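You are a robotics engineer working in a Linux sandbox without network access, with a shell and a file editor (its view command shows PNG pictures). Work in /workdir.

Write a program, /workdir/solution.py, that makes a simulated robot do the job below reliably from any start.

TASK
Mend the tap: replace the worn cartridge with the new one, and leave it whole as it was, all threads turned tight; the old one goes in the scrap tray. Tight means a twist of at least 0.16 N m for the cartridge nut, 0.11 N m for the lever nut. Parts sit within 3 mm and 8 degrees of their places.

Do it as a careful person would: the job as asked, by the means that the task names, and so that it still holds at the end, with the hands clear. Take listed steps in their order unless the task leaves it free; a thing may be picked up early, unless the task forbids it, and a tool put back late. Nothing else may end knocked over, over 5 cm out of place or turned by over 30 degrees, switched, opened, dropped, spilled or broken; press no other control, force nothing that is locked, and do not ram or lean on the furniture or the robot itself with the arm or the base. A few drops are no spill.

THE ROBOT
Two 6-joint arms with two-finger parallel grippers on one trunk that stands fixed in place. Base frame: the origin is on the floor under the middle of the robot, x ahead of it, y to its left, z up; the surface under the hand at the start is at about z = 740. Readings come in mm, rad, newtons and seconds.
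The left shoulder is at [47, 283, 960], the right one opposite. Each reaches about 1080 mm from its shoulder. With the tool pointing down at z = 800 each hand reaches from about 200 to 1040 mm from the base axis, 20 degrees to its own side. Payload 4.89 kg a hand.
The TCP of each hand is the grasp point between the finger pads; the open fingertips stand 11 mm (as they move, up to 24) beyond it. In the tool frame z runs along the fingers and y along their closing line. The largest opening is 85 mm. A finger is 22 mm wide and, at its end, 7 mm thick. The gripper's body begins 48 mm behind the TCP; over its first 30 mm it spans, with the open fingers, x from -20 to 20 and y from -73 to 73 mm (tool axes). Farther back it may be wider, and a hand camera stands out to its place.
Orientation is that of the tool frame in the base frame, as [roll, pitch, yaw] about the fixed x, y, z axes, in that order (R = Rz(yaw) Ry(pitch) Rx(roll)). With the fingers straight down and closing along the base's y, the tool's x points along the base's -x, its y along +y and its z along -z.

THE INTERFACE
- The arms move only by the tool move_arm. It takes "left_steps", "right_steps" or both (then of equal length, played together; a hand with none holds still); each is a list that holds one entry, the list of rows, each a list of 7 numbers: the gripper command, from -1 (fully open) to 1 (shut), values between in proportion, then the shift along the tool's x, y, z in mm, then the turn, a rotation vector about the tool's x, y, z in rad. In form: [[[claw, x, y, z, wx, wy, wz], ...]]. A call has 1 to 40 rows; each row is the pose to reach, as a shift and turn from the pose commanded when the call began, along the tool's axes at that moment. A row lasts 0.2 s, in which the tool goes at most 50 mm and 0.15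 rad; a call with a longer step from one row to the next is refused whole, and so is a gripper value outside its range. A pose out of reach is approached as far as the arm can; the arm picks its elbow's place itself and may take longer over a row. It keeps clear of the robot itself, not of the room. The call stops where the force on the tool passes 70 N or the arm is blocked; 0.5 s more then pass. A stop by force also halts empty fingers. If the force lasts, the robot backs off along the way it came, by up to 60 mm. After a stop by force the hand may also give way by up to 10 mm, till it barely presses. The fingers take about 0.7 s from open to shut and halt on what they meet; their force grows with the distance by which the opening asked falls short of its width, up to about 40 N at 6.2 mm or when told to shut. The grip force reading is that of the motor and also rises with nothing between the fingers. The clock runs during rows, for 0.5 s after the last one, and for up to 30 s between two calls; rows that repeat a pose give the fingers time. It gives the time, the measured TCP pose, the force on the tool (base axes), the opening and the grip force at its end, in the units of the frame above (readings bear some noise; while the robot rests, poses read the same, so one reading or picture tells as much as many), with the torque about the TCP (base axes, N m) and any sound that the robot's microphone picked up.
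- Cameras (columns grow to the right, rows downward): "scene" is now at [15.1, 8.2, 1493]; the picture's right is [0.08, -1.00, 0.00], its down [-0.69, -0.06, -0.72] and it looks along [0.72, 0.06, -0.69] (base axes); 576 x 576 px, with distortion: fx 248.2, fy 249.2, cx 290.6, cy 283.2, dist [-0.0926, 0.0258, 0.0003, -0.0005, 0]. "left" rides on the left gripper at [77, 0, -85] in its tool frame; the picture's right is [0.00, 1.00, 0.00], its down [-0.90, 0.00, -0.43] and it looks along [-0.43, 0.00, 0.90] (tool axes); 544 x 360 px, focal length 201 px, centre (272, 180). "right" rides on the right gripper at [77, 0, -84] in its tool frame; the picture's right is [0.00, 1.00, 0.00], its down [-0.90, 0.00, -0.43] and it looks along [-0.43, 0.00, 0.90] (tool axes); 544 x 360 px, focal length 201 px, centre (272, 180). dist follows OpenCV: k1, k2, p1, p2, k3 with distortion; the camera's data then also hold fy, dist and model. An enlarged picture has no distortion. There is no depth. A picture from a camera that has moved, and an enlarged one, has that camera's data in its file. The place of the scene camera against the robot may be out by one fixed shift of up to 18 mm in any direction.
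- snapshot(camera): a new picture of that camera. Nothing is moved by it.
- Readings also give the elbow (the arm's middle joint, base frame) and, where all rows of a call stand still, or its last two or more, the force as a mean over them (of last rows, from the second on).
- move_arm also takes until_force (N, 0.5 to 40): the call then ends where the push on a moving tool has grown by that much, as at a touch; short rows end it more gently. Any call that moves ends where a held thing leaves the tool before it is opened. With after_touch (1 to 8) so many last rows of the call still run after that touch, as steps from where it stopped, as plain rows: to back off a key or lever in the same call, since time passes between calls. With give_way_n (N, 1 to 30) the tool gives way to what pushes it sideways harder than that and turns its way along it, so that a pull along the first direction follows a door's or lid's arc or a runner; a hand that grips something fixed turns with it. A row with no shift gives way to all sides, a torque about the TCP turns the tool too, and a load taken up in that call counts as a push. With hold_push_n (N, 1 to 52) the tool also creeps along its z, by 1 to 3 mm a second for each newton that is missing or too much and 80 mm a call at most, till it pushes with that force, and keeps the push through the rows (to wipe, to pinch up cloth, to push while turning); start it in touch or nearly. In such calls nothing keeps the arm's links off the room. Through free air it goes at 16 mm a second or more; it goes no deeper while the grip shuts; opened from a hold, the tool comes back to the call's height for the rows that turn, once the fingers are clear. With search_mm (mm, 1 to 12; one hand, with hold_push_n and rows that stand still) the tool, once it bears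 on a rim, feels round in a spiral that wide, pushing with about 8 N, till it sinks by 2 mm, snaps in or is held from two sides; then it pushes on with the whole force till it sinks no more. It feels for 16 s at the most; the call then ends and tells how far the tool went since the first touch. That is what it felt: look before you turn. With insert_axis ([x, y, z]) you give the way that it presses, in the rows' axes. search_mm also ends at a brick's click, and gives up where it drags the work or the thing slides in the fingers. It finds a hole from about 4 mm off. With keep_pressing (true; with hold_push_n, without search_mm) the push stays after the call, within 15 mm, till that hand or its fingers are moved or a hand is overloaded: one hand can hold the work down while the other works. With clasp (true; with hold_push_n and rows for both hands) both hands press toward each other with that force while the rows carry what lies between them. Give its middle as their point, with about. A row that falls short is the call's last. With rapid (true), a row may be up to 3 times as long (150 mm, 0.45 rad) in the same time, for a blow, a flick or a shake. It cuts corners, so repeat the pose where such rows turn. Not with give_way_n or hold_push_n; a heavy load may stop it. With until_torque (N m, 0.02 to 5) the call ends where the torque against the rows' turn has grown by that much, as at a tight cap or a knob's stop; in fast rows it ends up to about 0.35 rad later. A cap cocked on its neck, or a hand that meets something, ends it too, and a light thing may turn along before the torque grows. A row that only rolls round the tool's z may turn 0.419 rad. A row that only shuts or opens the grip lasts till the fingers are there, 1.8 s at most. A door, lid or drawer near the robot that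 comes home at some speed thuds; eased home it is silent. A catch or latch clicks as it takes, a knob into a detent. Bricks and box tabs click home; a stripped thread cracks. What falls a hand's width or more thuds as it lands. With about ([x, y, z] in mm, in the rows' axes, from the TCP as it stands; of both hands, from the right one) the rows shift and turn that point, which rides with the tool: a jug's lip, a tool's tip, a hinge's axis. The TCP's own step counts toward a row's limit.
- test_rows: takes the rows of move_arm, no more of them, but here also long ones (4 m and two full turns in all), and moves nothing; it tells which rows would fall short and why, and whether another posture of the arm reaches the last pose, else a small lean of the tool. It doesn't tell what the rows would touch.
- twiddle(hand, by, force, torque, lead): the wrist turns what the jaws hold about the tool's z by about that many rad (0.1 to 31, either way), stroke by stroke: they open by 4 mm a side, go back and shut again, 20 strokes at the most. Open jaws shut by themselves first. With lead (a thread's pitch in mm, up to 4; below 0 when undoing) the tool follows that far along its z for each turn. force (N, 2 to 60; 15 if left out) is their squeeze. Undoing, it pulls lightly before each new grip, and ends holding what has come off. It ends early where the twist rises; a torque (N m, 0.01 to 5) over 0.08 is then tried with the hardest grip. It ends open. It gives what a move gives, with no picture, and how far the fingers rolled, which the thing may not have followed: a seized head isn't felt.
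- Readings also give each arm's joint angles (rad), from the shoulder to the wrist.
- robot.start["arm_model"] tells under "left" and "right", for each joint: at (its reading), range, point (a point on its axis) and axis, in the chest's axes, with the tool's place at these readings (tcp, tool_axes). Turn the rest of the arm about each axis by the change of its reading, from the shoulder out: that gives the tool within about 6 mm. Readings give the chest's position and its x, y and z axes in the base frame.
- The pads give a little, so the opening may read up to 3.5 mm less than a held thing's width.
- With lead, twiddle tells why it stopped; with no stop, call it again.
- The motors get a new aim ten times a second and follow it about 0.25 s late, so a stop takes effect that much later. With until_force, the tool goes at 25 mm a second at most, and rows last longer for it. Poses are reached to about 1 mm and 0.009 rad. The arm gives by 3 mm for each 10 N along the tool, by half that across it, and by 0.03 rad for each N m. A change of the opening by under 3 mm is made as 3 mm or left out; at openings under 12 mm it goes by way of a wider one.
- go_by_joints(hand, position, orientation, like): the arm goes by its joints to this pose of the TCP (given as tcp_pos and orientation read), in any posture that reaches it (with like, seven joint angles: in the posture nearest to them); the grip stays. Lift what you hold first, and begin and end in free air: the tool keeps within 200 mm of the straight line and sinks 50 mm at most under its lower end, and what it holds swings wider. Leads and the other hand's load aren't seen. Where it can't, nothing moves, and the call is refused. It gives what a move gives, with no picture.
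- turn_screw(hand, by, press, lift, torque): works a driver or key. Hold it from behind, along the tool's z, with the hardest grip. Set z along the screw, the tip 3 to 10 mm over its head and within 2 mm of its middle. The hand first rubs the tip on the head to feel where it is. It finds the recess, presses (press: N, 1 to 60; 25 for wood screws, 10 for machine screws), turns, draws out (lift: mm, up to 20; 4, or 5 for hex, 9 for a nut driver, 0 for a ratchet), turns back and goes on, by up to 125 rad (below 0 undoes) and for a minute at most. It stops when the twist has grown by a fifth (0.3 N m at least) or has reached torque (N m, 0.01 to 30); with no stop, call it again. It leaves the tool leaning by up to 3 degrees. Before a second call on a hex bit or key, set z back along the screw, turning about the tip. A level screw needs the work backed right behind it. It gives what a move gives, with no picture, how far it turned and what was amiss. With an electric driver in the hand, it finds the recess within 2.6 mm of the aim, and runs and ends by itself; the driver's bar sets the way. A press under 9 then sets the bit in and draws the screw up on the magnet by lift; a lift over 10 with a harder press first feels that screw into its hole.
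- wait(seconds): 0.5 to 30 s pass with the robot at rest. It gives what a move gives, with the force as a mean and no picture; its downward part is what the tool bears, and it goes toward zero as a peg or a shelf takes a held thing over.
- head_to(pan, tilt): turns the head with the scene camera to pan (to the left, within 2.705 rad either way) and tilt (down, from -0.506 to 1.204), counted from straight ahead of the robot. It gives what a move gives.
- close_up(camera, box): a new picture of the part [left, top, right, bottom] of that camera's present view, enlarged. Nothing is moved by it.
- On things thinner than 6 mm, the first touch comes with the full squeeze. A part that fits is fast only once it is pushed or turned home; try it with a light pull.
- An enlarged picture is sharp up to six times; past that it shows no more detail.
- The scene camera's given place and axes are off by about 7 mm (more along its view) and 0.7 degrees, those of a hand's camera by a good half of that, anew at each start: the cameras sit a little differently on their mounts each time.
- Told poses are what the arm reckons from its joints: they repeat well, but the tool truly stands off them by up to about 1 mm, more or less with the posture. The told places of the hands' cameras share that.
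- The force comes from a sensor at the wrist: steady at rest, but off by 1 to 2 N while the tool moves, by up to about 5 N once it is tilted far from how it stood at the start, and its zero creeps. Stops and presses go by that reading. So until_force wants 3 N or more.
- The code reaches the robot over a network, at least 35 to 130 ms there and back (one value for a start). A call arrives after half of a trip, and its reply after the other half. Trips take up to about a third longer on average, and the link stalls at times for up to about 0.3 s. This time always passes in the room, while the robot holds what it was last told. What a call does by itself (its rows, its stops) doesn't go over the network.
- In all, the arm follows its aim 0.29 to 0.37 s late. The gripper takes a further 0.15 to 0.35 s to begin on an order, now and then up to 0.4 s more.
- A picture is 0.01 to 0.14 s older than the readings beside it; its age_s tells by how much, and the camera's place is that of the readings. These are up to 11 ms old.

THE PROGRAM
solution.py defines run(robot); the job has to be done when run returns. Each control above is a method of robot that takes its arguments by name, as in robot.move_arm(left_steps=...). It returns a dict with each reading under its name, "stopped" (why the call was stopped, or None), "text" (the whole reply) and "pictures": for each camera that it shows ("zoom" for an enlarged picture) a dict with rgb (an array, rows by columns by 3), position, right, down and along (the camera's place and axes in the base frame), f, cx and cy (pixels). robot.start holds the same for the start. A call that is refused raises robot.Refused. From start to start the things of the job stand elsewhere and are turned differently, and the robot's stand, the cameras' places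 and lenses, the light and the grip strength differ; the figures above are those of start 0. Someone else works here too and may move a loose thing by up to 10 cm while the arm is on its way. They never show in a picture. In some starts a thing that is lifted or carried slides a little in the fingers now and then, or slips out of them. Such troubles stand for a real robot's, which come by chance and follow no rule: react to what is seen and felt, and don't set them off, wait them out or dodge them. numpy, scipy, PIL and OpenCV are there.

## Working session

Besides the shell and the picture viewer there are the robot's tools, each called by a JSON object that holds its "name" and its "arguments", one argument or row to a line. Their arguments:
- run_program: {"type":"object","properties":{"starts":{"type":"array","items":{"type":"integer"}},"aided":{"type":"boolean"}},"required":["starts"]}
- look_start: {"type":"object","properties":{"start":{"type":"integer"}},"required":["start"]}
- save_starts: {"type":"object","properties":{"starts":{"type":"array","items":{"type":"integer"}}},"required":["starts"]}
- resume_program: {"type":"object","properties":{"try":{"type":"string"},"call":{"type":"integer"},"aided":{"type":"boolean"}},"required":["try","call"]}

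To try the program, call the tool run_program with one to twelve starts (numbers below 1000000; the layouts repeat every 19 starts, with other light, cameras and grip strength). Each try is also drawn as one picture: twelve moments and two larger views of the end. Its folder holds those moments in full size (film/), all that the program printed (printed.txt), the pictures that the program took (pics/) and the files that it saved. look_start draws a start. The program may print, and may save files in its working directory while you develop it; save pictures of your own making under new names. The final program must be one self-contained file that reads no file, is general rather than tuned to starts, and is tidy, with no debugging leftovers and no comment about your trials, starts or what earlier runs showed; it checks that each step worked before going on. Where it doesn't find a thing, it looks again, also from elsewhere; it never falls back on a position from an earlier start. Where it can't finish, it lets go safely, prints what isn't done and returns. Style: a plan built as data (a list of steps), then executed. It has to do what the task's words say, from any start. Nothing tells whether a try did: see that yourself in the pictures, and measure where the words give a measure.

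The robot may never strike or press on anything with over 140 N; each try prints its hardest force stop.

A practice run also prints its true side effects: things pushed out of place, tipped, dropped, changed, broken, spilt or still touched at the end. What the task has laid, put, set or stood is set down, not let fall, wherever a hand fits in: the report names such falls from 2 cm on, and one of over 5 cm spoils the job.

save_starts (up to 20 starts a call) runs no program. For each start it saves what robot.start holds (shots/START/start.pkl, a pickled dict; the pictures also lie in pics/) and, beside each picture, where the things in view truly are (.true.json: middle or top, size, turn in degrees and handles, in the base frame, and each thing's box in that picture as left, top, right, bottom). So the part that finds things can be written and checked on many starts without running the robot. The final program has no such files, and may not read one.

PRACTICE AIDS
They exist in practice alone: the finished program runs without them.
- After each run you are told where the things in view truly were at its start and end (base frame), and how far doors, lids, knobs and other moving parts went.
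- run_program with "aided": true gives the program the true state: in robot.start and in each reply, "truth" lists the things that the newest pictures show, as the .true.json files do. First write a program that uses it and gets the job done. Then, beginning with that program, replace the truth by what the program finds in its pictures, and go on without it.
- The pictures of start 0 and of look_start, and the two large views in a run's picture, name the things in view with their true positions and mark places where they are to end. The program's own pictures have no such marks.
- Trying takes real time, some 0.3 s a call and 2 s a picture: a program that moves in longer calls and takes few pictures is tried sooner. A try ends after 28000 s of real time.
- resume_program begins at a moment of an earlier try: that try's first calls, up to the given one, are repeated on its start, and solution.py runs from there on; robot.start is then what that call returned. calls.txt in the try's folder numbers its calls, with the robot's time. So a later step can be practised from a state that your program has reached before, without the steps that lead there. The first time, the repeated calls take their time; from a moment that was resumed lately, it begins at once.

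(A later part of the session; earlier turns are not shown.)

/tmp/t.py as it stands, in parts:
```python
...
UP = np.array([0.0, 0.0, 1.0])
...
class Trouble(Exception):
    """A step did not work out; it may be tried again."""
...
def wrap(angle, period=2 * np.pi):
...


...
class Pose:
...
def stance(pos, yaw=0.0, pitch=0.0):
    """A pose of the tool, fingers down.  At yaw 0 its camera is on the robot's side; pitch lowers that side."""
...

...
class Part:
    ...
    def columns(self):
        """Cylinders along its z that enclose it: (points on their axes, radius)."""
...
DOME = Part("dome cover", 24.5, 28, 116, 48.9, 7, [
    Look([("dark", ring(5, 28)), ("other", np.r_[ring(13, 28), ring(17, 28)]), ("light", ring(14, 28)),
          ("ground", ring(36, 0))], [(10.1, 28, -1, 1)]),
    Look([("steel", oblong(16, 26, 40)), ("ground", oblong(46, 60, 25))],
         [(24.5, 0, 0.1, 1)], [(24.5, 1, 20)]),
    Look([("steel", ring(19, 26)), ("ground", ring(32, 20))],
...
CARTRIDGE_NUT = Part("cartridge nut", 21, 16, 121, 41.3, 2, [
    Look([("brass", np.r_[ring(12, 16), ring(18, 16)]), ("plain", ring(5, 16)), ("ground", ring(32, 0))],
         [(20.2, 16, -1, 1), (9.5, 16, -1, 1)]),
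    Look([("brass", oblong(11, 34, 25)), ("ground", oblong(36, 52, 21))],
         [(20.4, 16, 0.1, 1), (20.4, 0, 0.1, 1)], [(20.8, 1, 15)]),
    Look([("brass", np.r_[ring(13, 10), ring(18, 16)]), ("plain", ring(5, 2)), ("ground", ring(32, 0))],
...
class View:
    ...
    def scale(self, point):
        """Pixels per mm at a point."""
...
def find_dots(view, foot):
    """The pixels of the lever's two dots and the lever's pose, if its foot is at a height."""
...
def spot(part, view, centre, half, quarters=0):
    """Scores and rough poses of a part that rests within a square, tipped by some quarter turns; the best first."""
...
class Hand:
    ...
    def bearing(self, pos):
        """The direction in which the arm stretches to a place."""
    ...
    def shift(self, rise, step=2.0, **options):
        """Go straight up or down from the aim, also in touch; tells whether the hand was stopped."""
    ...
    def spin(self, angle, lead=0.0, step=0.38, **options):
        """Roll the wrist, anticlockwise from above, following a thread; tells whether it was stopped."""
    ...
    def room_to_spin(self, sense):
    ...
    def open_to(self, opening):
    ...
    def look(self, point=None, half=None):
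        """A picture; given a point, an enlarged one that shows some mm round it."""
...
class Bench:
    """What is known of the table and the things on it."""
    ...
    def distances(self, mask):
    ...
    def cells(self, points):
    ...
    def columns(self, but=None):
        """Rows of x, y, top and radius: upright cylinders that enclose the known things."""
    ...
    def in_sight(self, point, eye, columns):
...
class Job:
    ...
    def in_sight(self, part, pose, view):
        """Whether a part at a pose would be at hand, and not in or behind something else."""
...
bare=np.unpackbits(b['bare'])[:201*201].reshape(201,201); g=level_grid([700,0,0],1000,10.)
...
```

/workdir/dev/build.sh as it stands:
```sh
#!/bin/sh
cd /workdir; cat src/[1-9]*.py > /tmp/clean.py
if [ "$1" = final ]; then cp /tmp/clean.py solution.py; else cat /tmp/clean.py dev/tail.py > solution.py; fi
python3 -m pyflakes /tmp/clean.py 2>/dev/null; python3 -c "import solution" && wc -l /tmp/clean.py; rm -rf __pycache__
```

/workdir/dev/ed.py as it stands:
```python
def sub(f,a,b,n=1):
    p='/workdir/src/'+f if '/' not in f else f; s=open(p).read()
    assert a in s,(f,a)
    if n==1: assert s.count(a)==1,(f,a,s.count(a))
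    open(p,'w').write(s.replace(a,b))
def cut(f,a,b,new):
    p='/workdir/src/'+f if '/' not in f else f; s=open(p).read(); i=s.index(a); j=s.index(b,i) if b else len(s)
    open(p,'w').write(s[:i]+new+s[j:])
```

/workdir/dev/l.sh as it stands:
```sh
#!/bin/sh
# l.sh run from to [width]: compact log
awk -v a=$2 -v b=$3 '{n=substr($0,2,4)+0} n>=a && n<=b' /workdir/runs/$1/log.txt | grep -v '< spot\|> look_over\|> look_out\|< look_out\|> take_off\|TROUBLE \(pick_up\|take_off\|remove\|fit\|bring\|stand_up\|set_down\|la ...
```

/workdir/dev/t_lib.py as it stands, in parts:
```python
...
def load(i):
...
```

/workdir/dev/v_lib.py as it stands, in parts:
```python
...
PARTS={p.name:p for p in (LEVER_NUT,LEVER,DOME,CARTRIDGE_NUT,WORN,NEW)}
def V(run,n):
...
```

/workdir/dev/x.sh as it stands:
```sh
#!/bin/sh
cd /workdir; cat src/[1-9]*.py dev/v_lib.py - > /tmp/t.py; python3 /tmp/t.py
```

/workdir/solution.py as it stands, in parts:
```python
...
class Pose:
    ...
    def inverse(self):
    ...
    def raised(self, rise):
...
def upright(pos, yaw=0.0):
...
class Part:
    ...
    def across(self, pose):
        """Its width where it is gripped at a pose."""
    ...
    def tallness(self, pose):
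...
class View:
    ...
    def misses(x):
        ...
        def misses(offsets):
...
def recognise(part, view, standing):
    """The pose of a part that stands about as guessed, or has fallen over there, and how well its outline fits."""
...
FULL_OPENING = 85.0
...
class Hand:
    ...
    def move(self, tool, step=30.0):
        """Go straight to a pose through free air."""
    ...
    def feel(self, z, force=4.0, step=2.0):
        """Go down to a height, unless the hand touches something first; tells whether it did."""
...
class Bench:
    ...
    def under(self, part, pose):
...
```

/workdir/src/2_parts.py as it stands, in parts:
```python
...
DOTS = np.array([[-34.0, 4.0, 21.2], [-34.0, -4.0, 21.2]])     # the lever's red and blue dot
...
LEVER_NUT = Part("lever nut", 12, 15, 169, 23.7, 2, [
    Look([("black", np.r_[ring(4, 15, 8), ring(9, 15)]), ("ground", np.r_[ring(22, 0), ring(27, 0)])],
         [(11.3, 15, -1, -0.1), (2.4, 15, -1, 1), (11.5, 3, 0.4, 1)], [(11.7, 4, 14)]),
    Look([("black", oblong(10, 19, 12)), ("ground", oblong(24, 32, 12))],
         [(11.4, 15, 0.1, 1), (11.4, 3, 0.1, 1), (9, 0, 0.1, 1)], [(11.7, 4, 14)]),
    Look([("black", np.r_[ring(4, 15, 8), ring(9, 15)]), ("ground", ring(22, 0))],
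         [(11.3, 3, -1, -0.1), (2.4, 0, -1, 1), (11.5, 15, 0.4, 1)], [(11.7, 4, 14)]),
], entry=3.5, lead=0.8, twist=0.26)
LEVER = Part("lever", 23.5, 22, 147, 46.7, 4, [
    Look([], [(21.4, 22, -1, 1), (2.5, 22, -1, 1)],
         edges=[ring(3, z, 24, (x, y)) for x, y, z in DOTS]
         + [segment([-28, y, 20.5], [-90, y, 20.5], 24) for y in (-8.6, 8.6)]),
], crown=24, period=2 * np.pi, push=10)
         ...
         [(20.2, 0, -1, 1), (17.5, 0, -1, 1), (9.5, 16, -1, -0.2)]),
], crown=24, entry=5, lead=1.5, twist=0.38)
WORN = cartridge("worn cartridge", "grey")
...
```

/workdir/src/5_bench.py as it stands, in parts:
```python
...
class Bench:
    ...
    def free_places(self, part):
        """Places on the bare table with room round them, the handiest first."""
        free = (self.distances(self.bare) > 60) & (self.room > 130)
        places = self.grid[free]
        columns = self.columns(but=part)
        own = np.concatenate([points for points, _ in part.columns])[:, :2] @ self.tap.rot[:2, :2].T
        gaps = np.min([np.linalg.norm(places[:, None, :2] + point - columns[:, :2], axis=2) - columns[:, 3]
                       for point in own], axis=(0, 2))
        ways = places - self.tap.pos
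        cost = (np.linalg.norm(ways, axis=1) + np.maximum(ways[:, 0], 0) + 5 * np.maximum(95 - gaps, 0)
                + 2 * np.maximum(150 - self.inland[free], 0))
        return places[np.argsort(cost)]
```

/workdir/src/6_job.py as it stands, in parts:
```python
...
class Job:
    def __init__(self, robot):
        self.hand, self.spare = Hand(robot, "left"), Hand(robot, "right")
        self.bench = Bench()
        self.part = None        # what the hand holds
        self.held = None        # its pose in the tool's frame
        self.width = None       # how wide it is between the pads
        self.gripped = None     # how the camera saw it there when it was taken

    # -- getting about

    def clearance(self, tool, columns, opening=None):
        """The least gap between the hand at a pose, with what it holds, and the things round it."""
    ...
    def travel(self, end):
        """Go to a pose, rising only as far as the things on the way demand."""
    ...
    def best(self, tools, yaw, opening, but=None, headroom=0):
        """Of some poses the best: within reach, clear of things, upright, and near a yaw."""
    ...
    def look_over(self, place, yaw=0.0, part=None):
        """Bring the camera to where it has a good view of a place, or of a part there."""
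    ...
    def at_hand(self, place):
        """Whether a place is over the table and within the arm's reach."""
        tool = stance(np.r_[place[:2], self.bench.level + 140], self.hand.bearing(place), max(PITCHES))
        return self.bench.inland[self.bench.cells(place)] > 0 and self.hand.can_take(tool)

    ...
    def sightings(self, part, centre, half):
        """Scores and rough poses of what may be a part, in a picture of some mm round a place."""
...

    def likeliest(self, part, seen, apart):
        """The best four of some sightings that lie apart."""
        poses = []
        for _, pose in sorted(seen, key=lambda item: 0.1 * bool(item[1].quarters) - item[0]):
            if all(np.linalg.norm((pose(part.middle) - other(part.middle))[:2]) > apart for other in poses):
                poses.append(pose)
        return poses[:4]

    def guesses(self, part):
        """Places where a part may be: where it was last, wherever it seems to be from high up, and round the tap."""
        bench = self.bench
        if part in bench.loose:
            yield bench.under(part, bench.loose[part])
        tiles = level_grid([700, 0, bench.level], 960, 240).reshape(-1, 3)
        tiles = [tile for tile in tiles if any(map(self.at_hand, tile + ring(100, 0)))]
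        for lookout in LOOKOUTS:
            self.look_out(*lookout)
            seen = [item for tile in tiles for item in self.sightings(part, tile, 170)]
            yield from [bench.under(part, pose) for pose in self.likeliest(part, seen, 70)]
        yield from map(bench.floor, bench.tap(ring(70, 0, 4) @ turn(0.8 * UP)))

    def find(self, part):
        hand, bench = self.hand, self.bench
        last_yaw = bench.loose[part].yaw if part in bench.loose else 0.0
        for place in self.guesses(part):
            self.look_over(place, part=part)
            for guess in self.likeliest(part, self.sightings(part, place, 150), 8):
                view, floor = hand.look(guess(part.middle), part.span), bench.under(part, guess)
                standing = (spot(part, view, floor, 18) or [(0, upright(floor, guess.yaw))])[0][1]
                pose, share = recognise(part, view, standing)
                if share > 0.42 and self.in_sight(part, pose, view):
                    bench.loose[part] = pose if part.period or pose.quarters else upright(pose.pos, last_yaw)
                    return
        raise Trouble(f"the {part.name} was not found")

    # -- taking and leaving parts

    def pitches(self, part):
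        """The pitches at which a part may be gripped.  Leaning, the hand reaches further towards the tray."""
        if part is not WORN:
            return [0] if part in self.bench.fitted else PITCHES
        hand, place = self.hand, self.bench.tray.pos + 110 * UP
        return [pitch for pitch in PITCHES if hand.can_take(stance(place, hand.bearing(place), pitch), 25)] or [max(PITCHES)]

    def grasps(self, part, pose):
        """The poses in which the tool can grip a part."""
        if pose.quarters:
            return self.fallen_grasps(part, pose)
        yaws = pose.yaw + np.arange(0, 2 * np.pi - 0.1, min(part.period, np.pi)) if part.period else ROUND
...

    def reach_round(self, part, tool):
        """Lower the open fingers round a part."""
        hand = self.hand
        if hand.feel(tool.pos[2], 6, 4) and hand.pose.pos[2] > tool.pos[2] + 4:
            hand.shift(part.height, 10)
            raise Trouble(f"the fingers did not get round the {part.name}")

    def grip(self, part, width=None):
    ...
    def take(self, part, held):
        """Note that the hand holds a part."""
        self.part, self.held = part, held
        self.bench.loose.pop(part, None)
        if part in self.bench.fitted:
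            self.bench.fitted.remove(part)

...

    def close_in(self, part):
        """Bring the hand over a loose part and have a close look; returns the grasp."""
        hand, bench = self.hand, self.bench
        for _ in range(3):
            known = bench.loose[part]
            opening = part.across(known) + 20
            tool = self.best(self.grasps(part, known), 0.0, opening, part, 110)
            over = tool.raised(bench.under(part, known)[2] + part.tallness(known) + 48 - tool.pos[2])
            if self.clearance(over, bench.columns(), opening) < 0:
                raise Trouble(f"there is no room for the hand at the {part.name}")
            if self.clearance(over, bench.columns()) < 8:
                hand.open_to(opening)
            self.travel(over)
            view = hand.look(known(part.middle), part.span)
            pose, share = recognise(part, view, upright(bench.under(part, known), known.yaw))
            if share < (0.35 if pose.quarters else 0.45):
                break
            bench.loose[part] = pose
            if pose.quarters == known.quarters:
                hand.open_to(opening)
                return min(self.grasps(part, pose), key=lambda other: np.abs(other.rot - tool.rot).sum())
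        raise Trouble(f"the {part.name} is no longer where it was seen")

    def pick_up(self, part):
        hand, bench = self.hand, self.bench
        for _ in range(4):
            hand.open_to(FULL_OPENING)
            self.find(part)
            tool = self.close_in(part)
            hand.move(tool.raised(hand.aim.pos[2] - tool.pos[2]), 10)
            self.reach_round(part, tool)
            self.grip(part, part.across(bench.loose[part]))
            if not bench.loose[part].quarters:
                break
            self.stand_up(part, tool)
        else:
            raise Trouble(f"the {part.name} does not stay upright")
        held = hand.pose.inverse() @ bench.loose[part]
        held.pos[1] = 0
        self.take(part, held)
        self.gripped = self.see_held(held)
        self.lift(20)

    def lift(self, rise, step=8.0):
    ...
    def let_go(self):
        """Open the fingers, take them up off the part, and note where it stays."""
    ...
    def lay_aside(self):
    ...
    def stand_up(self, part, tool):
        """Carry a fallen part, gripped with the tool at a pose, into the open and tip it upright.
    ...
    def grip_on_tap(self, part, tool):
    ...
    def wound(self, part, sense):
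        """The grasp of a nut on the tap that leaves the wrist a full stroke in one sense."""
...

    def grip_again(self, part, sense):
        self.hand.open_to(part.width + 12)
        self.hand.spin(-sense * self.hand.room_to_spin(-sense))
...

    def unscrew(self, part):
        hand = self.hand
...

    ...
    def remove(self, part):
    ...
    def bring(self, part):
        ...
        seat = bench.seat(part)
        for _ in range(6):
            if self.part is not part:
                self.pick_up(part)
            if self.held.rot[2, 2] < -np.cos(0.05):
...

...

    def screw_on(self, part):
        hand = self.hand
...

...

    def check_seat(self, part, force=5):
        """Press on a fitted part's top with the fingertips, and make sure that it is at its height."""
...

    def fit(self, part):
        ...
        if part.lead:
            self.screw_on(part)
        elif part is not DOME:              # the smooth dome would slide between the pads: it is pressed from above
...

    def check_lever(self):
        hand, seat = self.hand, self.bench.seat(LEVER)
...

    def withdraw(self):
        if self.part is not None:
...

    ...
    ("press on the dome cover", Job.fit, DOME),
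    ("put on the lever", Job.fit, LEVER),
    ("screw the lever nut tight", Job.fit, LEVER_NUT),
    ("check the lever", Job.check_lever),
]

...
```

View /workdir/runs/027_start116/film.png

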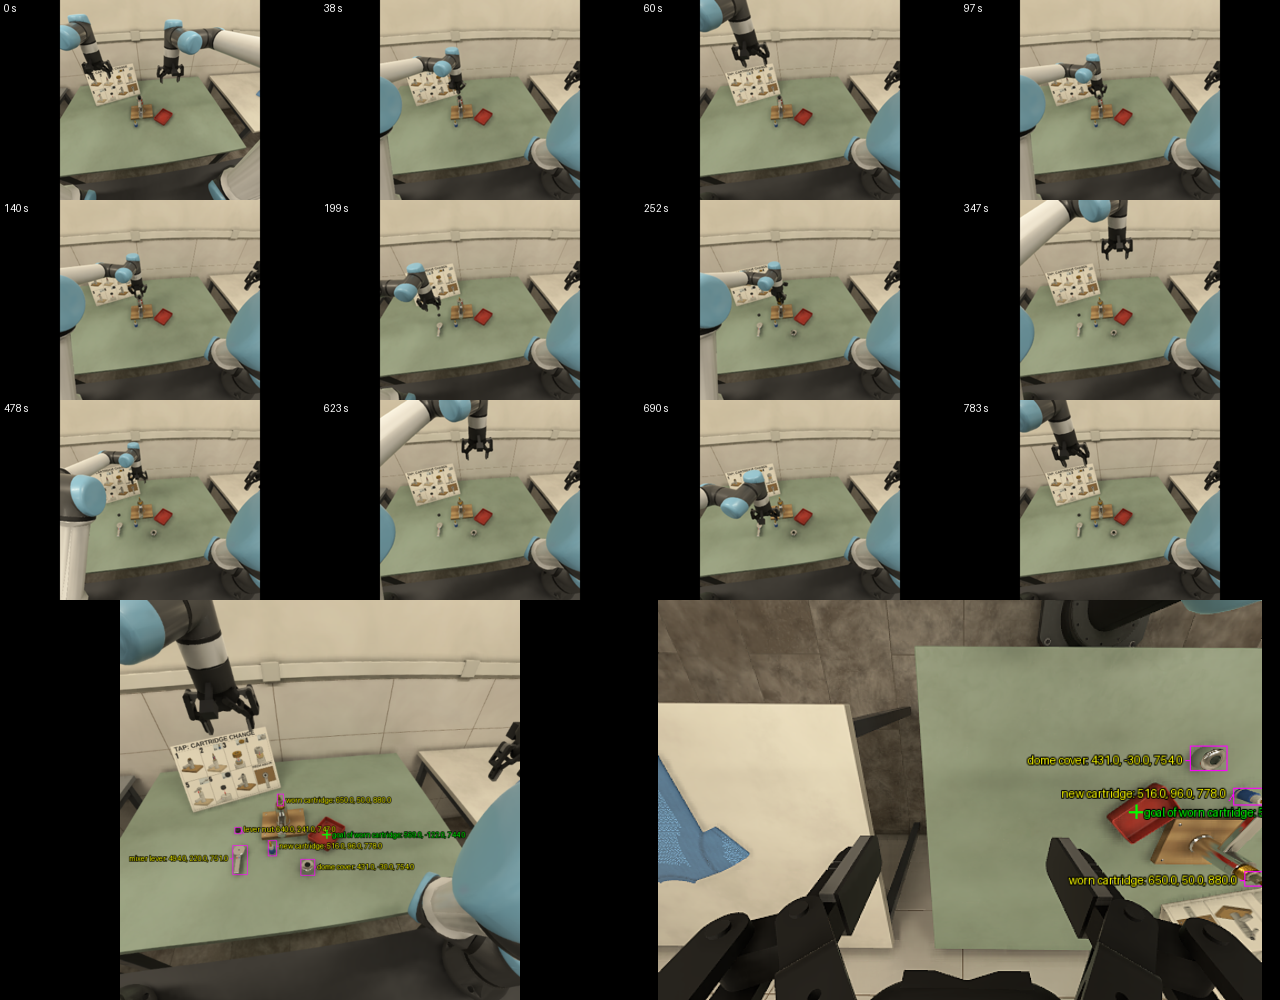

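```bash
cd /workdir; cp -r src src_027; cd dev; python3 - <<'EOF'
from ed import *
J='6_job.py'
cut(J,'    def grip_again(self, part, sense):','    def unscrew','''    def grip_again(self, part, sense, z=None):
        """Let go of a nut, wind the wrist back and grip it again, at a height if one is given."""
        hand = self.hand
        hand.open_to(part.width + 12)
        hand.spin(-sense * hand.room_to_spin(-sense))
        if z is not None:
            hand.shift(z - hand.aim.pos[2])
        self.grip(part)

''')
cut(J,'    def screw_on(self, part):','    def check_seat','''    def screw_on(self, part, z):
        """Run a nut down and tighten it; z is the tool's height at its seat.

        The later strokes grip it higher, so that the fingertips do not rub on what lies under it."""
        hand, tries = self.hand, 0
        hand.shift(-1)
        for _ in range(12):
            if hand.spin(-hand.room_to_spin(-1), part.lead, 0.145, until_torque=0.35 * part.twist):
                tries += 1
                if self.tighten(part):
                    return
                if tries == 3:
                    break
            self.grip_again(part, -1, z + 2.5)
        raise Trouble(f"the {part.name} does not get tight")

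    def tighten(self, part):
        """Turn a nut on in small steps, for as long as it resists; tells whether it got tight."""
        hand = self.hand
        hand.open_to(part.width + 12)
        if hand.room_to_spin(-1) < 1.5:
            hand.spin(1.5)
        zero, twists = hand.twist, [0.0, 0.0]
        self.grip(part)
        for step in range(60):
            hand.spin(-0.022)
            twists.append(hand.twist - zero)
            if np.mean(twists[-3:]) > part.twist:
                return True
            if step > 12 and max(twists[-10:]) < 0.3 * part.twist:
                break
        return False

''')
sub(J,'self.screw_on(part)','self.screw_on(part, tool.pos[2])')
cut(J,'    def check_lever(self):','    def withdraw','''    def lever_is_straight(self):
        hand, seat = self.hand, self.bench.seat(LEVER)
        for swing in (0.3, 1.9, -1.3):
            self.travel(stance(seat.pos + 110 * UP, hand.bearing(seat.pos) + swing))
            dots = find_dots(hand.look(seat(DOTS.mean(0)), 40), seat.pos[2])
            if dots and abs(wrap(dots[2].yaw - seat.yaw)) < np.radians(6.5):
                return True
        return False

    def fit_lever(self):
        self.fit(LEVER)
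        if not self.lever_is_straight():
            raise Trouble("the lever does not point the way it did")

    def secure_lever(self):
        """Screw on the lever nut.  After a failed attempt the lever is first put on afresh."""
        fitted = self.bench.fitted
        if LEVER_NUT in fitted:
            self.remove(LEVER_NUT)
            self.remove(LEVER)
        if LEVER not in fitted or not self.lever_is_straight():
            self.fit_lever()
        self.fit(LEVER_NUT)
        if not self.lever_is_straight():
            raise Trouble("the lever has turned with its nut")

''')
sub(J,'''    ("put on the lever", Job.fit, LEVER),
    ("screw the lever nut tight", Job.fit, LEVER_NUT),
    ("check the lever", Job.check_lever),
''','''    ("put on the lever", Job.fit, LEVER),
    ("screw the lever nut tight", Job.secure_lever),
''')
sub('2_parts.py','lead=0.8, twist=0.26','lead=0.8, twist=0.25')
sub('2_parts.py','lead=1.5, twist=0.38','lead=1.5, twist=0.32')
sub('5_bench.py','+ 2 * np.maximum(150 - self.inland[free], 0))','+ np.maximum(300 - self.inland[free], 0))')
EOF
cd ..; for s in 108 109 105; do echo == $s; n=$(grep INJECT runs/026_start$s/log.txt | tail -1 | cut -c2-5); dev/l.sh 026_start$s $n $((n+150)) 150 | grep -v '^[0-9]* \.[0-9]\|travel\|let_go\|take_stock' | head -12; done
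```

```text
== 108
162 INJECT cartridge nut [589.1 211. 939.6]
165 > remove cartridge nut
165 > pick_up cartridge nut
166 > find cartridge nut
169 MOVED cartridge nut [ 88.28 -42.87 13.3 ] tilt 130 yaw 1.0 tcp [589.5 210.4 965. ]
170 < recognise cartridge nut V170 P([685.09 165.96 739.7 ] y-0.0 t0.0) = [P([685.87 169.81 760.7 ] y-176.3 t90.0),0.36]  c[678.0, 168.0, 761.0] z[733
171 < recognise cartridge nut V171 P([683.47 165.87 739.7 ] y-0.0 t0.0) = [P([670.03 169.45 760.7 ] y1.4 t90.0),0.34]  c[678.0, 168.0, 761.0] z[733.0,
172 < recognise cartridge nut V172 P([653.36 158.69 739.7 ] y-0.0 t0.0) = [P([684.86 170.74 760.7 ] y-167.7 t90.0),0.30]  c[678.0, 168.0, 761.0] z[733
173 < recognise cartridge nut V173 P([653.47 158.62 739.7 ] y-0.0 t0.0) = [P([670.18 169. 760.7 ] y0.3 t90.0),0.36]  c[678.0, 168.0, 761.0] z[733.0, 7
200 < recognise cartridge nut V200 P([677.55 169.09 739.7 ] y-0.0 t0.0) = [P([682.02 169.47 755.7 ] y-0.0 t0.0),0.26]  c[678.0, 168.0, 761.0] z[733.0,
201 < recognise cartridge nut V201 P([702.09 164.36 739.7 ] y-0.0 t0.0) = [P([682.38 169.21 755.7 ] y-0.0 t0.0),0.27]  c[678.0, 168.0, 761.0] z[733.0,
202 < recognise cartridge nut V202 P([669.55 170.27 739.7 ] y-0.0 t0.0) = [P([676.61 167.48 755.7 ] y-0.0 t0.0),0.23]  c[678.0, 168.0, 761.0] z[733.0,
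== 109
251 INJECT dome cover [550.8 279.9 957.9]
254 > remove dome cover
254 > pick_up dome cover
255 > find dome cover
258 MOVED dome cover [127.26 0.13 8. ] tilt 157 yaw -96.0 tcp [550.8 279.9 965.5]
259 < recognise dome cover V259 P([456.49 192.12 740. ] y-0.0 t0.0) = [P([452.6 191.84 768. ] y-0.0 t0.0),0.23]  c[678.0, 280.0, 762.0] z[737.0, 786.0
260 < recognise dome cover V260 P([669.55 158.05 756. ] y-0.0 t0.0) = [P([682.17 127.09 780.5 ] y53.7 t90.0),0.48]  c[678.0, 280.0, 762.0] z[737.0, 78
260 > close_in dome cover
263 < recognise dome cover V263 P([690.47 138.37 756. ] y53.7 t0.0) = [P([689.01 119.45 780.5 ] y152.0 t90.0),0.24]  c[678.0, 280.0, 762.0] z[737.0, 7
263 ! TROUBLE close_in the dome cover is no longer where it was seen
263 > remove dome cover
263 > pick_up dome cover
== 105
244 INJECT new cartridge [850.2 151.1 953.8]
247 > fit new cartridge
247 > remove new cartridge
247 > pull_off new cartridge
247 > grip_on_tap new cartridge P([850.87 150.57 913.3 ] y-1.4 t0.0)
251 > reach_round new cartridge P([850.87 150.57 913.3 ] y-1.4 t0.0)
252 > grip new cartridge
255 ! TROUBLE grip the grip on the new cartridge failed
255 ! TROUBLE grip_on_tap the grip on the new cartridge failed
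255 ! TROUBLE pull_off the grip on the new cartridge failed
255 > fit new cartridge
255 > bring new cartridge
```

```bash
cd /workdir; cat >> dev/v_lib.py <<'EOF'
def bench_of(v):
    b=v.p['bench']; B=Bench(); B.level=v.p['level']; B.grid[...,2]=B.level
    B.tap=b['tap'] and Pose(**b['tap']); B.tray=b['tray'] and Pose(**b['tray']); B.fitted=[PARTS[n] for n in b['fitted']]
    B.loose={PARTS[k]:Pose(**q) for k,q in b['loose'].items()}; B.bare=np.unpackbits(b['bare'])[:201*201].reshape(201,201)>0
    hull=cv2.convexHull(cv2.findNonZero(B.bare.astype(np.uint8))); B.inland=B.distances(cv2.fillConvexPoly(np.zeros(B.bare.shape,np.uint8),hull,1))
    return B
def nums(run): return sorted(int(f[-8:-4]) for f in glob.glob(f'/workdir/runs/{run}/v*.pkl'))
EOF
dev/x.sh <<'EOF'
for run,part,a,true in (('026_start108',CARTRIDGE_NUT,163,[678,168]),('026_start109',DOME,252,[678,280]),('026_start104',DOME,int([l for l in open('/workdir/runs/026_start104/log.txt') if 'INJECT' in l][-1][1:5]),[1206,-526])):
    rows=[]
    for n in [n for n in nums(run) if n>a][:140]:
        v=V(run,n); pt=v.p['point']
        if pt is None or v.p['part']: continue
        half=180/v.scale(np.array(pt)); dist=np.linalg.norm(v.camera.pos-pt)
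        if half<100 or dist>420: continue
        B=bench_of(v); col=B.columns(but=part)
        for q in range(3):
            for s,p in spot(part,v,np.array(pt),130,q):
                m=p(part.middle)
                rows.append((round(s,2),q,m[:2].round().astype(int).tolist(),int(np.linalg.norm(m[:2]-true)<30),int(B.in_sight(m+5*UP,v.camera.pos,col)),int(B.inland[B.cells(m)])))
    print(run,len(rows)); rows.sort(reverse=True)
    print(' true',[r[:3]+r[4:5] for r in rows if r[3]][:6]); 
    out=[]
    for r in rows:
        if not r[3] and r[4] and all(np.linalg.norm(np.subtract(r[2],o[2]))>25 for o in out): out.append(r[:3]+r[5:])
    print(' false',out[:7])
EOF
```

```text
026_start108 113
 true [(np.float64(0.86), 0, [683, 166], 1), (np.float64(0.85), 2, [685, 167], 1), (np.float64(0.85), 1, [677, 172], 1), (np.float64(0.85), 1, [674, 165], 1), (np.float64(0.85), 0, [683, 166], 1), (np.float64(0.84), 2, [685, 167], 1)]
 false [(np.float64(0.57), 1, [645, 169], 230), (np.float64(0.57), 0, [707, 177], 300), (np.float64(0.56), 2, [967, 96], 380), (np.float64(0.54), 2, [984, 133], 370)]
026_start109 71
 true [(np.float64(0.89), 1, [684, 283], 1), (np.float64(0.89), 1, [683, 277], 1), (np.float64(0.86), 2, [685, 280], 1), (np.float64(0.86), 0, [679, 280], 1), (np.float64(0.85), 2, [685, 280], 1), (np.float64(0.85), 1, [677, 280], 1)]
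 false [(np.float64(0.95), 1, [456, 192], 240), (np.float64(0.86), 0, [654, 134], 430), (np.float64(0.8), 0, [680, 151], 460), (np.float64(0.79), 0, [692, 198], 450), (np.float64(0.79), 0, [615, 198], 390), (np.float64(0.76), 1, [900, 684], 150), (np.float64(0.72), 1, [886, 811], 20)]
026_start104 72
 true []
 false [(np.float64(0.91), 1, [588, 162], 270), (np.float64(0.8), 0, [753, 80], 430), (np.float64(0.72), 0, [748, 22], 430), (np.float64(0.72), 0, [673, 98], 350), (np.float64(0.72), 0, [562, 763], 10), (np.float64(0.72), 0, [478, 764], 10), (np.float64(0.7), 0, [525, 763], 10)]
```

```bash
cd /workdir; dev/x.sh <<'EOF'
run='026_start106'; last=None; prev=None
for n in nums(run):
    p=pickle.load(open(f'/workdir/runs/{run}/v{n:04d}.pkl','rb'))
    t=next((t for t in p['truth'] or [] if t['name']=='scrap'),None)
    if t:
        if t['top']!=last: print(prev,'->',n,t['top'],t['yaw'], 'believed', p['bench']['tray'] and (p['bench']['tray']['pos'], round(np.degrees(Pose(**p['bench']['tray']).yaw))))
        last=t['top']; prev=n
EOF
grep -n 'INJECT\|! TROUBLE \(travel\|reach\|grip \|close_in\|set_down\|lift\)' runs/026_start106/log.txt | sed -E 's/ +/ /g; s/^[0-9]+://' | cut -c1-90 | tail -n +5 | head -16
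```

```text
None -> 4 [810.0, -130.0, 744.0] -90.0 believed None
654 -> 673 [824.0, -202.0, 744.0] -123.0 believed (array([ 812. , -132. ,  739.8]), 6)
[ 212 341.0] ! TROUBLE travel (injected)
[ 212 341.0] ! TROUBLE set_down (injected)
[ 309 522.8] INJECT cartridge nut [577.8 149.3 953.5]
[ 309 522.8] ! TROUBLE travel (injected)
[ 309 522.8] ! TROUBLE set_down (injected)
[ 351 597.2] ! TROUBLE travel the hand was stopped on its way
[ 351 597.2] ! TROUBLE set_down the hand was stopped on its way
[ 457 772.6] INJECT new cartridge [732.5 308.5 968.2]
[ 457 772.6] ! TROUBLE travel (injected)
[ 457 772.6] ! TROUBLE set_down (injected)
[ 542 919.9] INJECT cartridge nut [644.9 149.8 942. ]
[ 542 919.9] ! TROUBLE travel (injected)
[ 658 1154.1] INJECT lever [799.7 150.1 954.5]
[ 658 1154.1] ! TROUBLE travel (injected)
[ 669 1172.3] ! TROUBLE grip the grip on the lever failed
```

```bash
cd /workdir; dev/l.sh 026_start106 657 700 140 | grep -v 'let_go\|take_stock\|> travel' | awk '!/^[0-9]+ \.2 /' | head -36
```

```text
657 .9 -> [799.8, 150.2, 954.5] F [-0.9, 0.9, -0.5] w 59.1 q 0.185 ['heard: thud']
658 INJECT lever [799.7 150.1 954.5]
658 ! TROUBLE travel (injected)
661 .5 -> [799.8, 150.2, 987.9] F [-0.2, 0.6, -1.3] w 64.7 q 0.185 
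661 > fit lever
661 > remove lever
661 > pull_off lever
661 > grip_on_tap lever P([800.08 149.84 912.21] y0.4 t0.0)
665 .3 -> [800.0, 150.0, 938.5] F [0.1, 0.8, -0.7] w 60.8 q 0.185 
665 > reach_round lever P([800.08 149.84 912.21] y0.4 t0.0)
666 .8 {'until_force': 6} -> [800.2, 149.6, 912.4] F [-0.6, 1.5, -0.3] w 60.8 q 0.185 
666 > grip lever
669 .5 -> [800.4, 149.7, 944.1] F [0.1, 1.3, -1.4] w 66.8 q 0.185 
669 ! TROUBLE grip the grip on the lever failed
669 ! TROUBLE grip_on_tap the grip on the lever failed
669 ! TROUBLE pull_off the grip on the lever failed
669 > fit lever
669 > bring lever
669 > pick_up lever
670 > find lever
671 .3 -> [799.9, 149.7, 980.5] F [0.1, 0.9, -1.2] w 85.2 q 0.18 
673 MOVED mixer lever [ 140.26 -267.78 -15.8 ] tilt 0 yaw 41.0 tcp [799.9 149.7 980.5]
673 MOVED worn cartridge [ 12.75 -29.19 0.2 ] tilt 0 yaw -132.0 tcp [799.9 149.7 980.5]
674 .14 -> [519.0, 120.0, 1249.3] F [0.0, 0.7, 0.3] w 85.2 q 0.36 
696 .17 -> [816.2, -89.0, 955.3] F [-0.7, 1.0, -0.6] w 85.2 q 0.463 
699 < recognise lever V699 P([881.69 -90.85 739.8 ] y131.8 t0.0) = [P([881.86 -90.73 739.8 ] y131.1 t0.0),0.86]  c[905.0, -118.0, 751.0] z[7
699 > close_in lever
```

```bash
cd /workdir/dev; python3 - <<'EOF'
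from ed import *
J='6_job.py'
cut(J,'    def likeliest(self','    def guesses','''    def likeliest(self, part, seen, apart):
        """The best four of some sightings that lie apart."""
        kept = []
        for score, pose in sorted(seen, key=lambda item: 0.1 * bool(item[1].quarters) - item[0]):
            if all(np.linalg.norm((pose(part.middle) - other(part.middle))[:2]) > apart for _, other in kept):
                kept.append((score, pose))
        return kept[:4]

''')
sub(J,'for pose in self.likeliest(part, seen, 70)]','for _, pose in self.likeliest(part, seen, 70)]')
cut(J,'    def find(self, part):','    # -- taking and leaving','''    def find(self, part):
        """Note where a loose part is; tells whether it was made out clearly, as one that leans on something is not."""
        hand, bench = self.hand, self.bench
        last_yaw = bench.loose[part].yaw if part in bench.loose else 0.0
        doubts = []
        for place in self.guesses(part):
            self.look_over(place, part=part)
            for score, guess in self.likeliest(part, self.sightings(part, place, 150), 8):
                view, floor = hand.look(guess(part.middle), part.span), bench.under(part, guess)
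                standing = (spot(part, view, floor, 18) or [(0, upright(floor, guess.yaw))])[0][1]
                pose, share = recognise(part, view, standing)
                if not self.in_sight(part, pose, view):
                    continue
                if not part.period and not pose.quarters:
                    pose = upright(pose.pos, last_yaw)
                share -= 0.08 * sum(np.linalg.norm(pose(part.middle) - miss) < 30 for miss in self.misses)
                if share > 0.42:
                    bench.loose[part] = pose
                    return True
                if score > 0.75:
                    doubts.append((share, pose))
        if not doubts:
            raise Trouble(f"the {part.name} was not found")
        bench.loose[part] = max(doubts, key=lambda doubt: doubt[0])[1]
        return False

''')
sub(J,'''        self.gripped = None     # how the camera saw it there when it was taken
''','''        self.gripped = None     # how the camera saw it there when it was taken
        self.misses = []        # where the hand has reached for it in vain
''')
sub(J,'''        self.part, self.held = part, held
''','''        self.part, self.held, self.misses = part, held, []
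''')
cut(J,'    def close_in(self, part):','        held = hand.pose.inverse() @ bench.loose[part]','''    def close_in(self, part, clear):
        """Bring the hand over a loose part and have a close look; returns the grasp."""
        hand, bench = self.hand, self.bench
        for _ in range(3):
            known = bench.loose[part]
            for opening in part.across(known) + np.array([20, 9]):
                tool = self.best(self.grasps(part, known), 0.0, opening, part, 110)
                if self.clearance(tool, bench.columns(but=part), opening) > 6:
                    break
            over = tool.raised(bench.under(part, known)[2] + part.tallness(known) + 48 - tool.pos[2])
            if self.clearance(over, bench.columns(), opening) < 0:
                raise Trouble(f"there is no room for the hand at the {part.name}")
            if self.clearance(over, bench.columns()) < 8:
                hand.open_to(opening)
            self.travel(over)
            view = hand.look(known(part.middle), part.span)
            pose, share = recognise(part, view, upright(bench.under(part, known), known.yaw))
            if share < (0.35 if pose.quarters else 0.45):
                if clear:
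                    break
                pose = known
            bench.loose[part] = pose
            if pose.quarters == known.quarters:
                hand.open_to(opening)
                return min(self.grasps(part, pose), key=lambda other: np.abs(other.rot - tool.rot).sum())
        raise Trouble(f"the {part.name} is no longer where it was seen")

    def pick_up(self, part):
        """Take a loose part upright.  One that leans on something is first moved into the open."""
        hand, bench = self.hand, self.bench
        for _ in range(5):
            hand.open_to(FULL_OPENING)
            clear = self.find(part)
            self.misses.append(bench.loose[part](part.middle))
            tool = self.close_in(part, clear)
            hand.move(tool.raised(hand.aim.pos[2] - tool.pos[2]), 10)
            self.reach_round(part, tool, 4 if clear else part.radius)
            self.grip(part, part.across(bench.loose[part]))
            if not clear:
                self.take(part, tool.inverse() @ bench.loose[part])
                self.lift(20)
                self.lay_aside()
            elif bench.loose[part].quarters:
                self.stand_up(part, tool)
            else:
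                break
        else:
            raise Trouble(f"the {part.name} does not stay upright")
''')
sub(J,'''    def reach_round(self, part, tool):
        """Lower the open fingers round a part."""
        hand = self.hand
        if hand.feel(tool.pos[2], 6, 4) and hand.pose.pos[2] > tool.pos[2] + 4:''','''    def reach_round(self, part, tool, slack=4):
        """Lower the open fingers round a part."""
        hand = self.hand
        if hand.feel(tool.pos[2], 6, 4) and hand.pose.pos[2] > tool.pos[2] + slack:''')
sub(J,'self.take(part, tool.inverse() @ bench.loose[part])','self.take(part, hand.pose.inverse() @ bench.loose[part])')
sub(J,'self.bench.inland[self.bench.cells(place)] > 0 and','self.bench.inland[self.bench.cells(place)] > 20 and')
sub(J,'''    for _ in range(6):
        try:
            action''','''    for _ in range(8):
        try:
            action''')
EOF
cd ..; dev/build.sh; cat > dev/exp_measure.py <<'EOF'

# ======== measure the undoing twist of the lever nut ========
def measure(job):
    hand = job.hand; tool = job.wound(LEVER_NUT, 1)
    job.grip_on_tap(LEVER_NUT, stance(tool.pos + 2.5 * UP, hand.bearing(tool.pos)))
    hand.open_to(36); zero = hand.twist; hand.open_to(0); T = []
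    for k in range(10):
        hand.spin(0.015); T.append(zero - hand.twist)
    print('undoing twist', np.round(T, 2), 'mean of last 7', round(np.mean(T[3:]), 2))
    job.let_go()
PLAN = PLAN + [("measure", measure)]
EOF
cat dev/exp_measure.py >> solution.py
```

```text
1492 /tmp/clean.py
```

{"name": "run_program", "arguments": {
  "starts": [111,118,119,122,123,124,125,126]
}}

```text
start 111: the program ran to its end; ended at 1022 s after 597 calls; force stops 0; side effects: none; picture: runs/033_start111/film.png
truly, at the start (base frame, mm): new cartridge middle [601.0, 42.0, 778.0], turned -52.0 degrees; mixer lever middle [714.0, 200.0, 898.0], turned -90.0 degrees; dome cover middle [750.0, 200.0, 870.0], turned -90.0 degrees; lever nut middle [750.0, 200.0, 916.0], turned -90.0 degrees; scrap top [760.0, -80.0, 744.0], turned -90.0 degrees
truly, at the end (base frame, mm): new cartridge middle [750.0, 200.0, 880.0], turned -90.0 degrees; mixer lever middle [715.0, 200.0, 898.0], turned -90.0 degrees; dome cover middle [750.0, 200.0, 870.0], turned -90.0 degrees; lever nut middle [750.0, 200.0, 916.0], turned -44.0 degrees; worn cartridge middle [760.0, -80.0, 782.0], turned -120.0 degrees; scrap top [760.0, -80.0, 744.0], turned -90.0 degrees
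put on the lever: the lever does not go on
screw the lever nut tight: the hand was stopped on its way
undoing twist [0.12 0.17 0.09 0.06 0.05 0.13 0.09 0.16 0.22 0.2 ] mean of last 7 0.13
The tap is mended.
t 1021.8 calls 597

start 118: the program ran to its end; ended at 831 s after 447 calls; force stops 0; side effects: none; picture: runs/033_start118/film.png
truly, at the start (base frame, mm): new cartridge middle [668.0, 55.0, 778.0], turned 171.0 degrees; mixer lever middle [814.0, 200.0, 898.0], turned -90.0 degrees; dome cover middle [850.0, 200.0, 870.0], turned -90.0 degrees; lever nut middle [850.0, 200.0, 916.0], turned -90.0 degrees; scrap top [834.0, -3.0, 744.0], turned -170.0 degrees
truly, at the end (base frame, mm): new cartridge middle [850.0, 200.0, 880.0], turned -180.0 degrees; mixer lever middle [815.0, 200.0, 898.0], turned -90.0 degrees; dome cover middle [850.0, 200.0, 870.0], turned -90.0 degrees; lever nut middle [850.0, 200.0, 916.0], turned 180.0 degrees; worn cartridge middle [833.0, -5.0, 782.0], turned -105.0 degrees; scrap top [834.0, -3.0, 744.0], turned -170.0 degrees
screw the cartridge nut tight: the cartridge nut is no longer where it was seen
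undoing twist [0.19 0.18 0.17 0.18 0.11 0.06 0.21 0.12 0.1  0.14] mean of last 7 0.13
The tap is mended.
t 830.8 calls 447

start 119: the program ran to its end; ended at 851 s after 441 calls; force stops 0; side effects: none; picture: runs/033_start119/film.png
truly, at the start (base frame, mm): new cartridge middle [523.0, -99.0, 778.0], turned -71.0 degrees; mixer lever middle [664.0, 50.0, 898.0], turned -90.0 degrees; dome cover middle [700.0, 50.0, 870.0], turned -90.0 degrees; lever nut middle [700.0, 50.0, 916.0], turned -90.0 degrees; scrap top [710.0, -230.0, 744.0], turned -90.0 degrees; scrap tray middle [710.0, -230.0, 754.0], turned -90.0 degrees
truly, at the end (base frame, mm): new cartridge middle [700.0, 50.0, 880.0], turned -91.0 degrees; mixer lever middle [665.0, 49.0, 898.0], turned -90.0 degrees; dome cover middle [700.0, 50.0, 870.0], turned -90.0 degrees; lever nut middle [700.0, 50.0, 916.0], turned 160.0 degrees; worn cartridge middle [708.0, -227.0, 782.0], turned -120.0 degrees; scrap top [710.0, -230.0, 744.0], turned -90.0 degrees
undoing twist [0.24 0.25 0.23 0.14 0.13 0.22 0.2  0.04 0.12 0.12] mean of last 7 0.14
The tap is mended.
t 850.7 calls 441

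start 122: the program ran to its end; ended at 875 s after 468 calls; force stops 0; side effects: none; picture: runs/033_start122/film.png
truly, at the start (base frame, mm): new cartridge middle [507.0, 7.0, 778.0], turned 53.0 degrees; mixer lever middle [614.0, 200.0, 898.0], turned -90.0 degrees; dome cover middle [650.0, 200.0, 870.0], turned -90.0 degrees; lever nut middle [650.0, 200.0, 916.0], turned -90.0 degrees; scrap top [660.0, -80.0, 744.0], turned -90.0 degrees; tap leaflet middle [833.0, 593.0, 873.0], turned -98.0 degrees
truly, at the end (base frame, mm): new cartridge middle [650.0, 200.0, 880.0], turned 92.0 degrees; mixer lever middle [615.0, 200.0, 898.0], turned -90.0 degrees; dome cover middle [650.0, 200.0, 870.0], turned -90.0 degrees; lever nut middle [650.0, 200.0, 916.0], turned 169.0 degrees; worn cartridge middle [660.0, -80.0, 782.0], turned -120.0 degrees; scrap top [660.0, -80.0, 744.0], turned -90.0 degrees
undoing twist [0.15 0.13 0.2  0.17 0.14 0.12 0.04 0.1  0.03 0.08] mean of last 7 0.1
The tap is mended.
t 875.3 calls 468

start 123: the program ran to its end; ended at 933 s after 487 calls; force stops 0; side effects: none; picture: runs/033_start123/film.png
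truly, at the start (base frame, mm): new cartridge middle [578.0, -97.0, 778.0], turned -39.0 degrees; mixer lever middle [714.0, 50.0, 898.0], turned -90.0 degrees; dome cover middle [750.0, 50.0, 870.0], turned -90.0 degrees; lever nut middle [750.0, 50.0, 916.0], turned -90.0 degrees; scrap top [760.0, -230.0, 744.0], turned -90.0 degrees
truly, at the end (base frame, mm): new cartridge middle [750.0, 49.0, 880.0], turned 0.0 degrees; mixer lever middle [714.0, 50.0, 898.0], turned -90.0 degrees; dome cover middle [750.0, 50.0, 870.0], turned -90.0 degrees; lever nut middle [750.0, 50.0, 916.0], turned -33.0 degrees; worn cartridge middle [761.0, -232.0, 782.0], turned -135.0 degrees; scrap top [760.0, -230.0, 744.0], turned -90.0 degrees
undoing twist [0.22 0.09 0.24 0.21 0.24 0.11 0.19 0.22 0.18 0.07] mean of last 7 0.17
The tap is mended.
t 932.6 calls 487

start 124: the program ran to its end; ended at 976 s after 503 calls; force stops 0; side effects: none; picture: runs/033_start124/film.png
truly, at the start (base frame, mm): new cartridge middle [687.0, 73.0, 778.0], turned 106.0 degrees; mixer lever middle [814.0, 150.0, 898.0], turned -90.0 degrees; dome cover middle [850.0, 150.0, 870.0], turned -90.0 degrees; lever nut middle [850.0, 150.0, 916.0], turned -90.0 degrees; scrap top [860.0, -130.0, 744.0], turned -90.0 degrees
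truly, at the end (base frame, mm): new cartridge middle [851.0, 150.0, 880.0], turned 90.0 degrees; mixer lever middle [815.0, 150.0, 898.0], turned -90.0 degrees; dome cover middle [850.0, 150.0, 870.0], turned -96.0 degrees; lever nut middle [850.0, 150.0, 916.0], turned 163.0 degrees; worn cartridge middle [857.0, -130.0, 782.0], turned -120.0 degrees; scrap top [860.0, -130.0, 744.0], turned -90.0 degrees
lift off the lever: the hand was stopped on its way
put on the lever: the lever is no longer where it was seen
undoing twist [0.16 0.13 0.09 0.12 0.09 0.14 0.14 0.19 0.18 0.21] mean of last 7 0.15
The tap is mended.
t 975.3 calls 503

start 125: the program ran to its end; ended at 984 s after 555 calls; force stops 0; side effects: none; picture: runs/033_start125/film.png
truly, at the start (base frame, mm): new cartridge middle [912.0, 0.0, 778.0], turned -59.0 degrees; mixer lever middle [764.0, 150.0, 898.0], turned -90.0 degrees; dome cover middle [800.0, 150.0, 870.0], turned -90.0 degrees; lever nut middle [800.0, 150.0, 916.0], turned -90.0 degrees; scrap top [810.0, -130.0, 744.0], turned -90.0 degrees
truly, at the end (base frame, mm): new cartridge middle [800.0, 150.0, 880.0], turned -92.0 degrees; mixer lever middle [765.0, 151.0, 898.0], turned -92.0 degrees; dome cover middle [800.0, 150.0, 870.0], turned -90.0 degrees; lever nut middle [800.0, 150.0, 916.0], turned -169.0 degrees; worn cartridge middle [808.0, -128.0, 782.0], turned -120.0 degrees; scrap top [810.0, -130.0, 744.0], turned -90.0 degrees
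screw the lever nut tight: the hand was stopped on its way
undoing twist [0.26 0.24 0.25 0.21 0.12 0.23 0.23 0.26 0.22 0.2 ] mean of last 7 0.21
The tap is mended.
t 983.8 calls 555

start 126: the program ran to its end; ended at 889 s after 487 calls; force stops 0; side effects: none; picture: runs/033_start126/film.png
truly, at the start (base frame, mm): new cartridge middle [756.0, 91.0, 778.0], turned 7.0 degrees; mixer lever middle [614.0, 150.0, 898.0], turned -90.0 degrees; dome cover middle [650.0, 150.0, 870.0], turned -90.0 degrees; lever nut middle [650.0, 150.0, 916.0], turned -90.0 degrees; scrap top [660.0, -130.0, 744.0], turned -90.0 degrees; scrap tray middle [660.0, -130.0, 754.0], turned -90.0 degrees
truly, at the end (base frame, mm): new cartridge middle [650.0, 150.0, 880.0], turned 0.0 degrees; mixer lever middle [615.0, 150.0, 898.0], turned -91.0 degrees; dome cover middle [650.0, 150.0, 870.0], turned -90.0 degrees; lever nut middle [650.0, 150.0, 916.0], turned 159.0 degrees; worn cartridge middle [661.0, -129.0, 782.0], turned -120.0 degrees; scrap top [660.0, -130.0, 744.0], turned -90.0 degrees
undoing twist [0.02 0.07 0.08 0.16 0.19 0.19 0.3  0.25 0.29 0.15] mean of last 7 0.22
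The tap is mended.
t 888.4 calls 487
```

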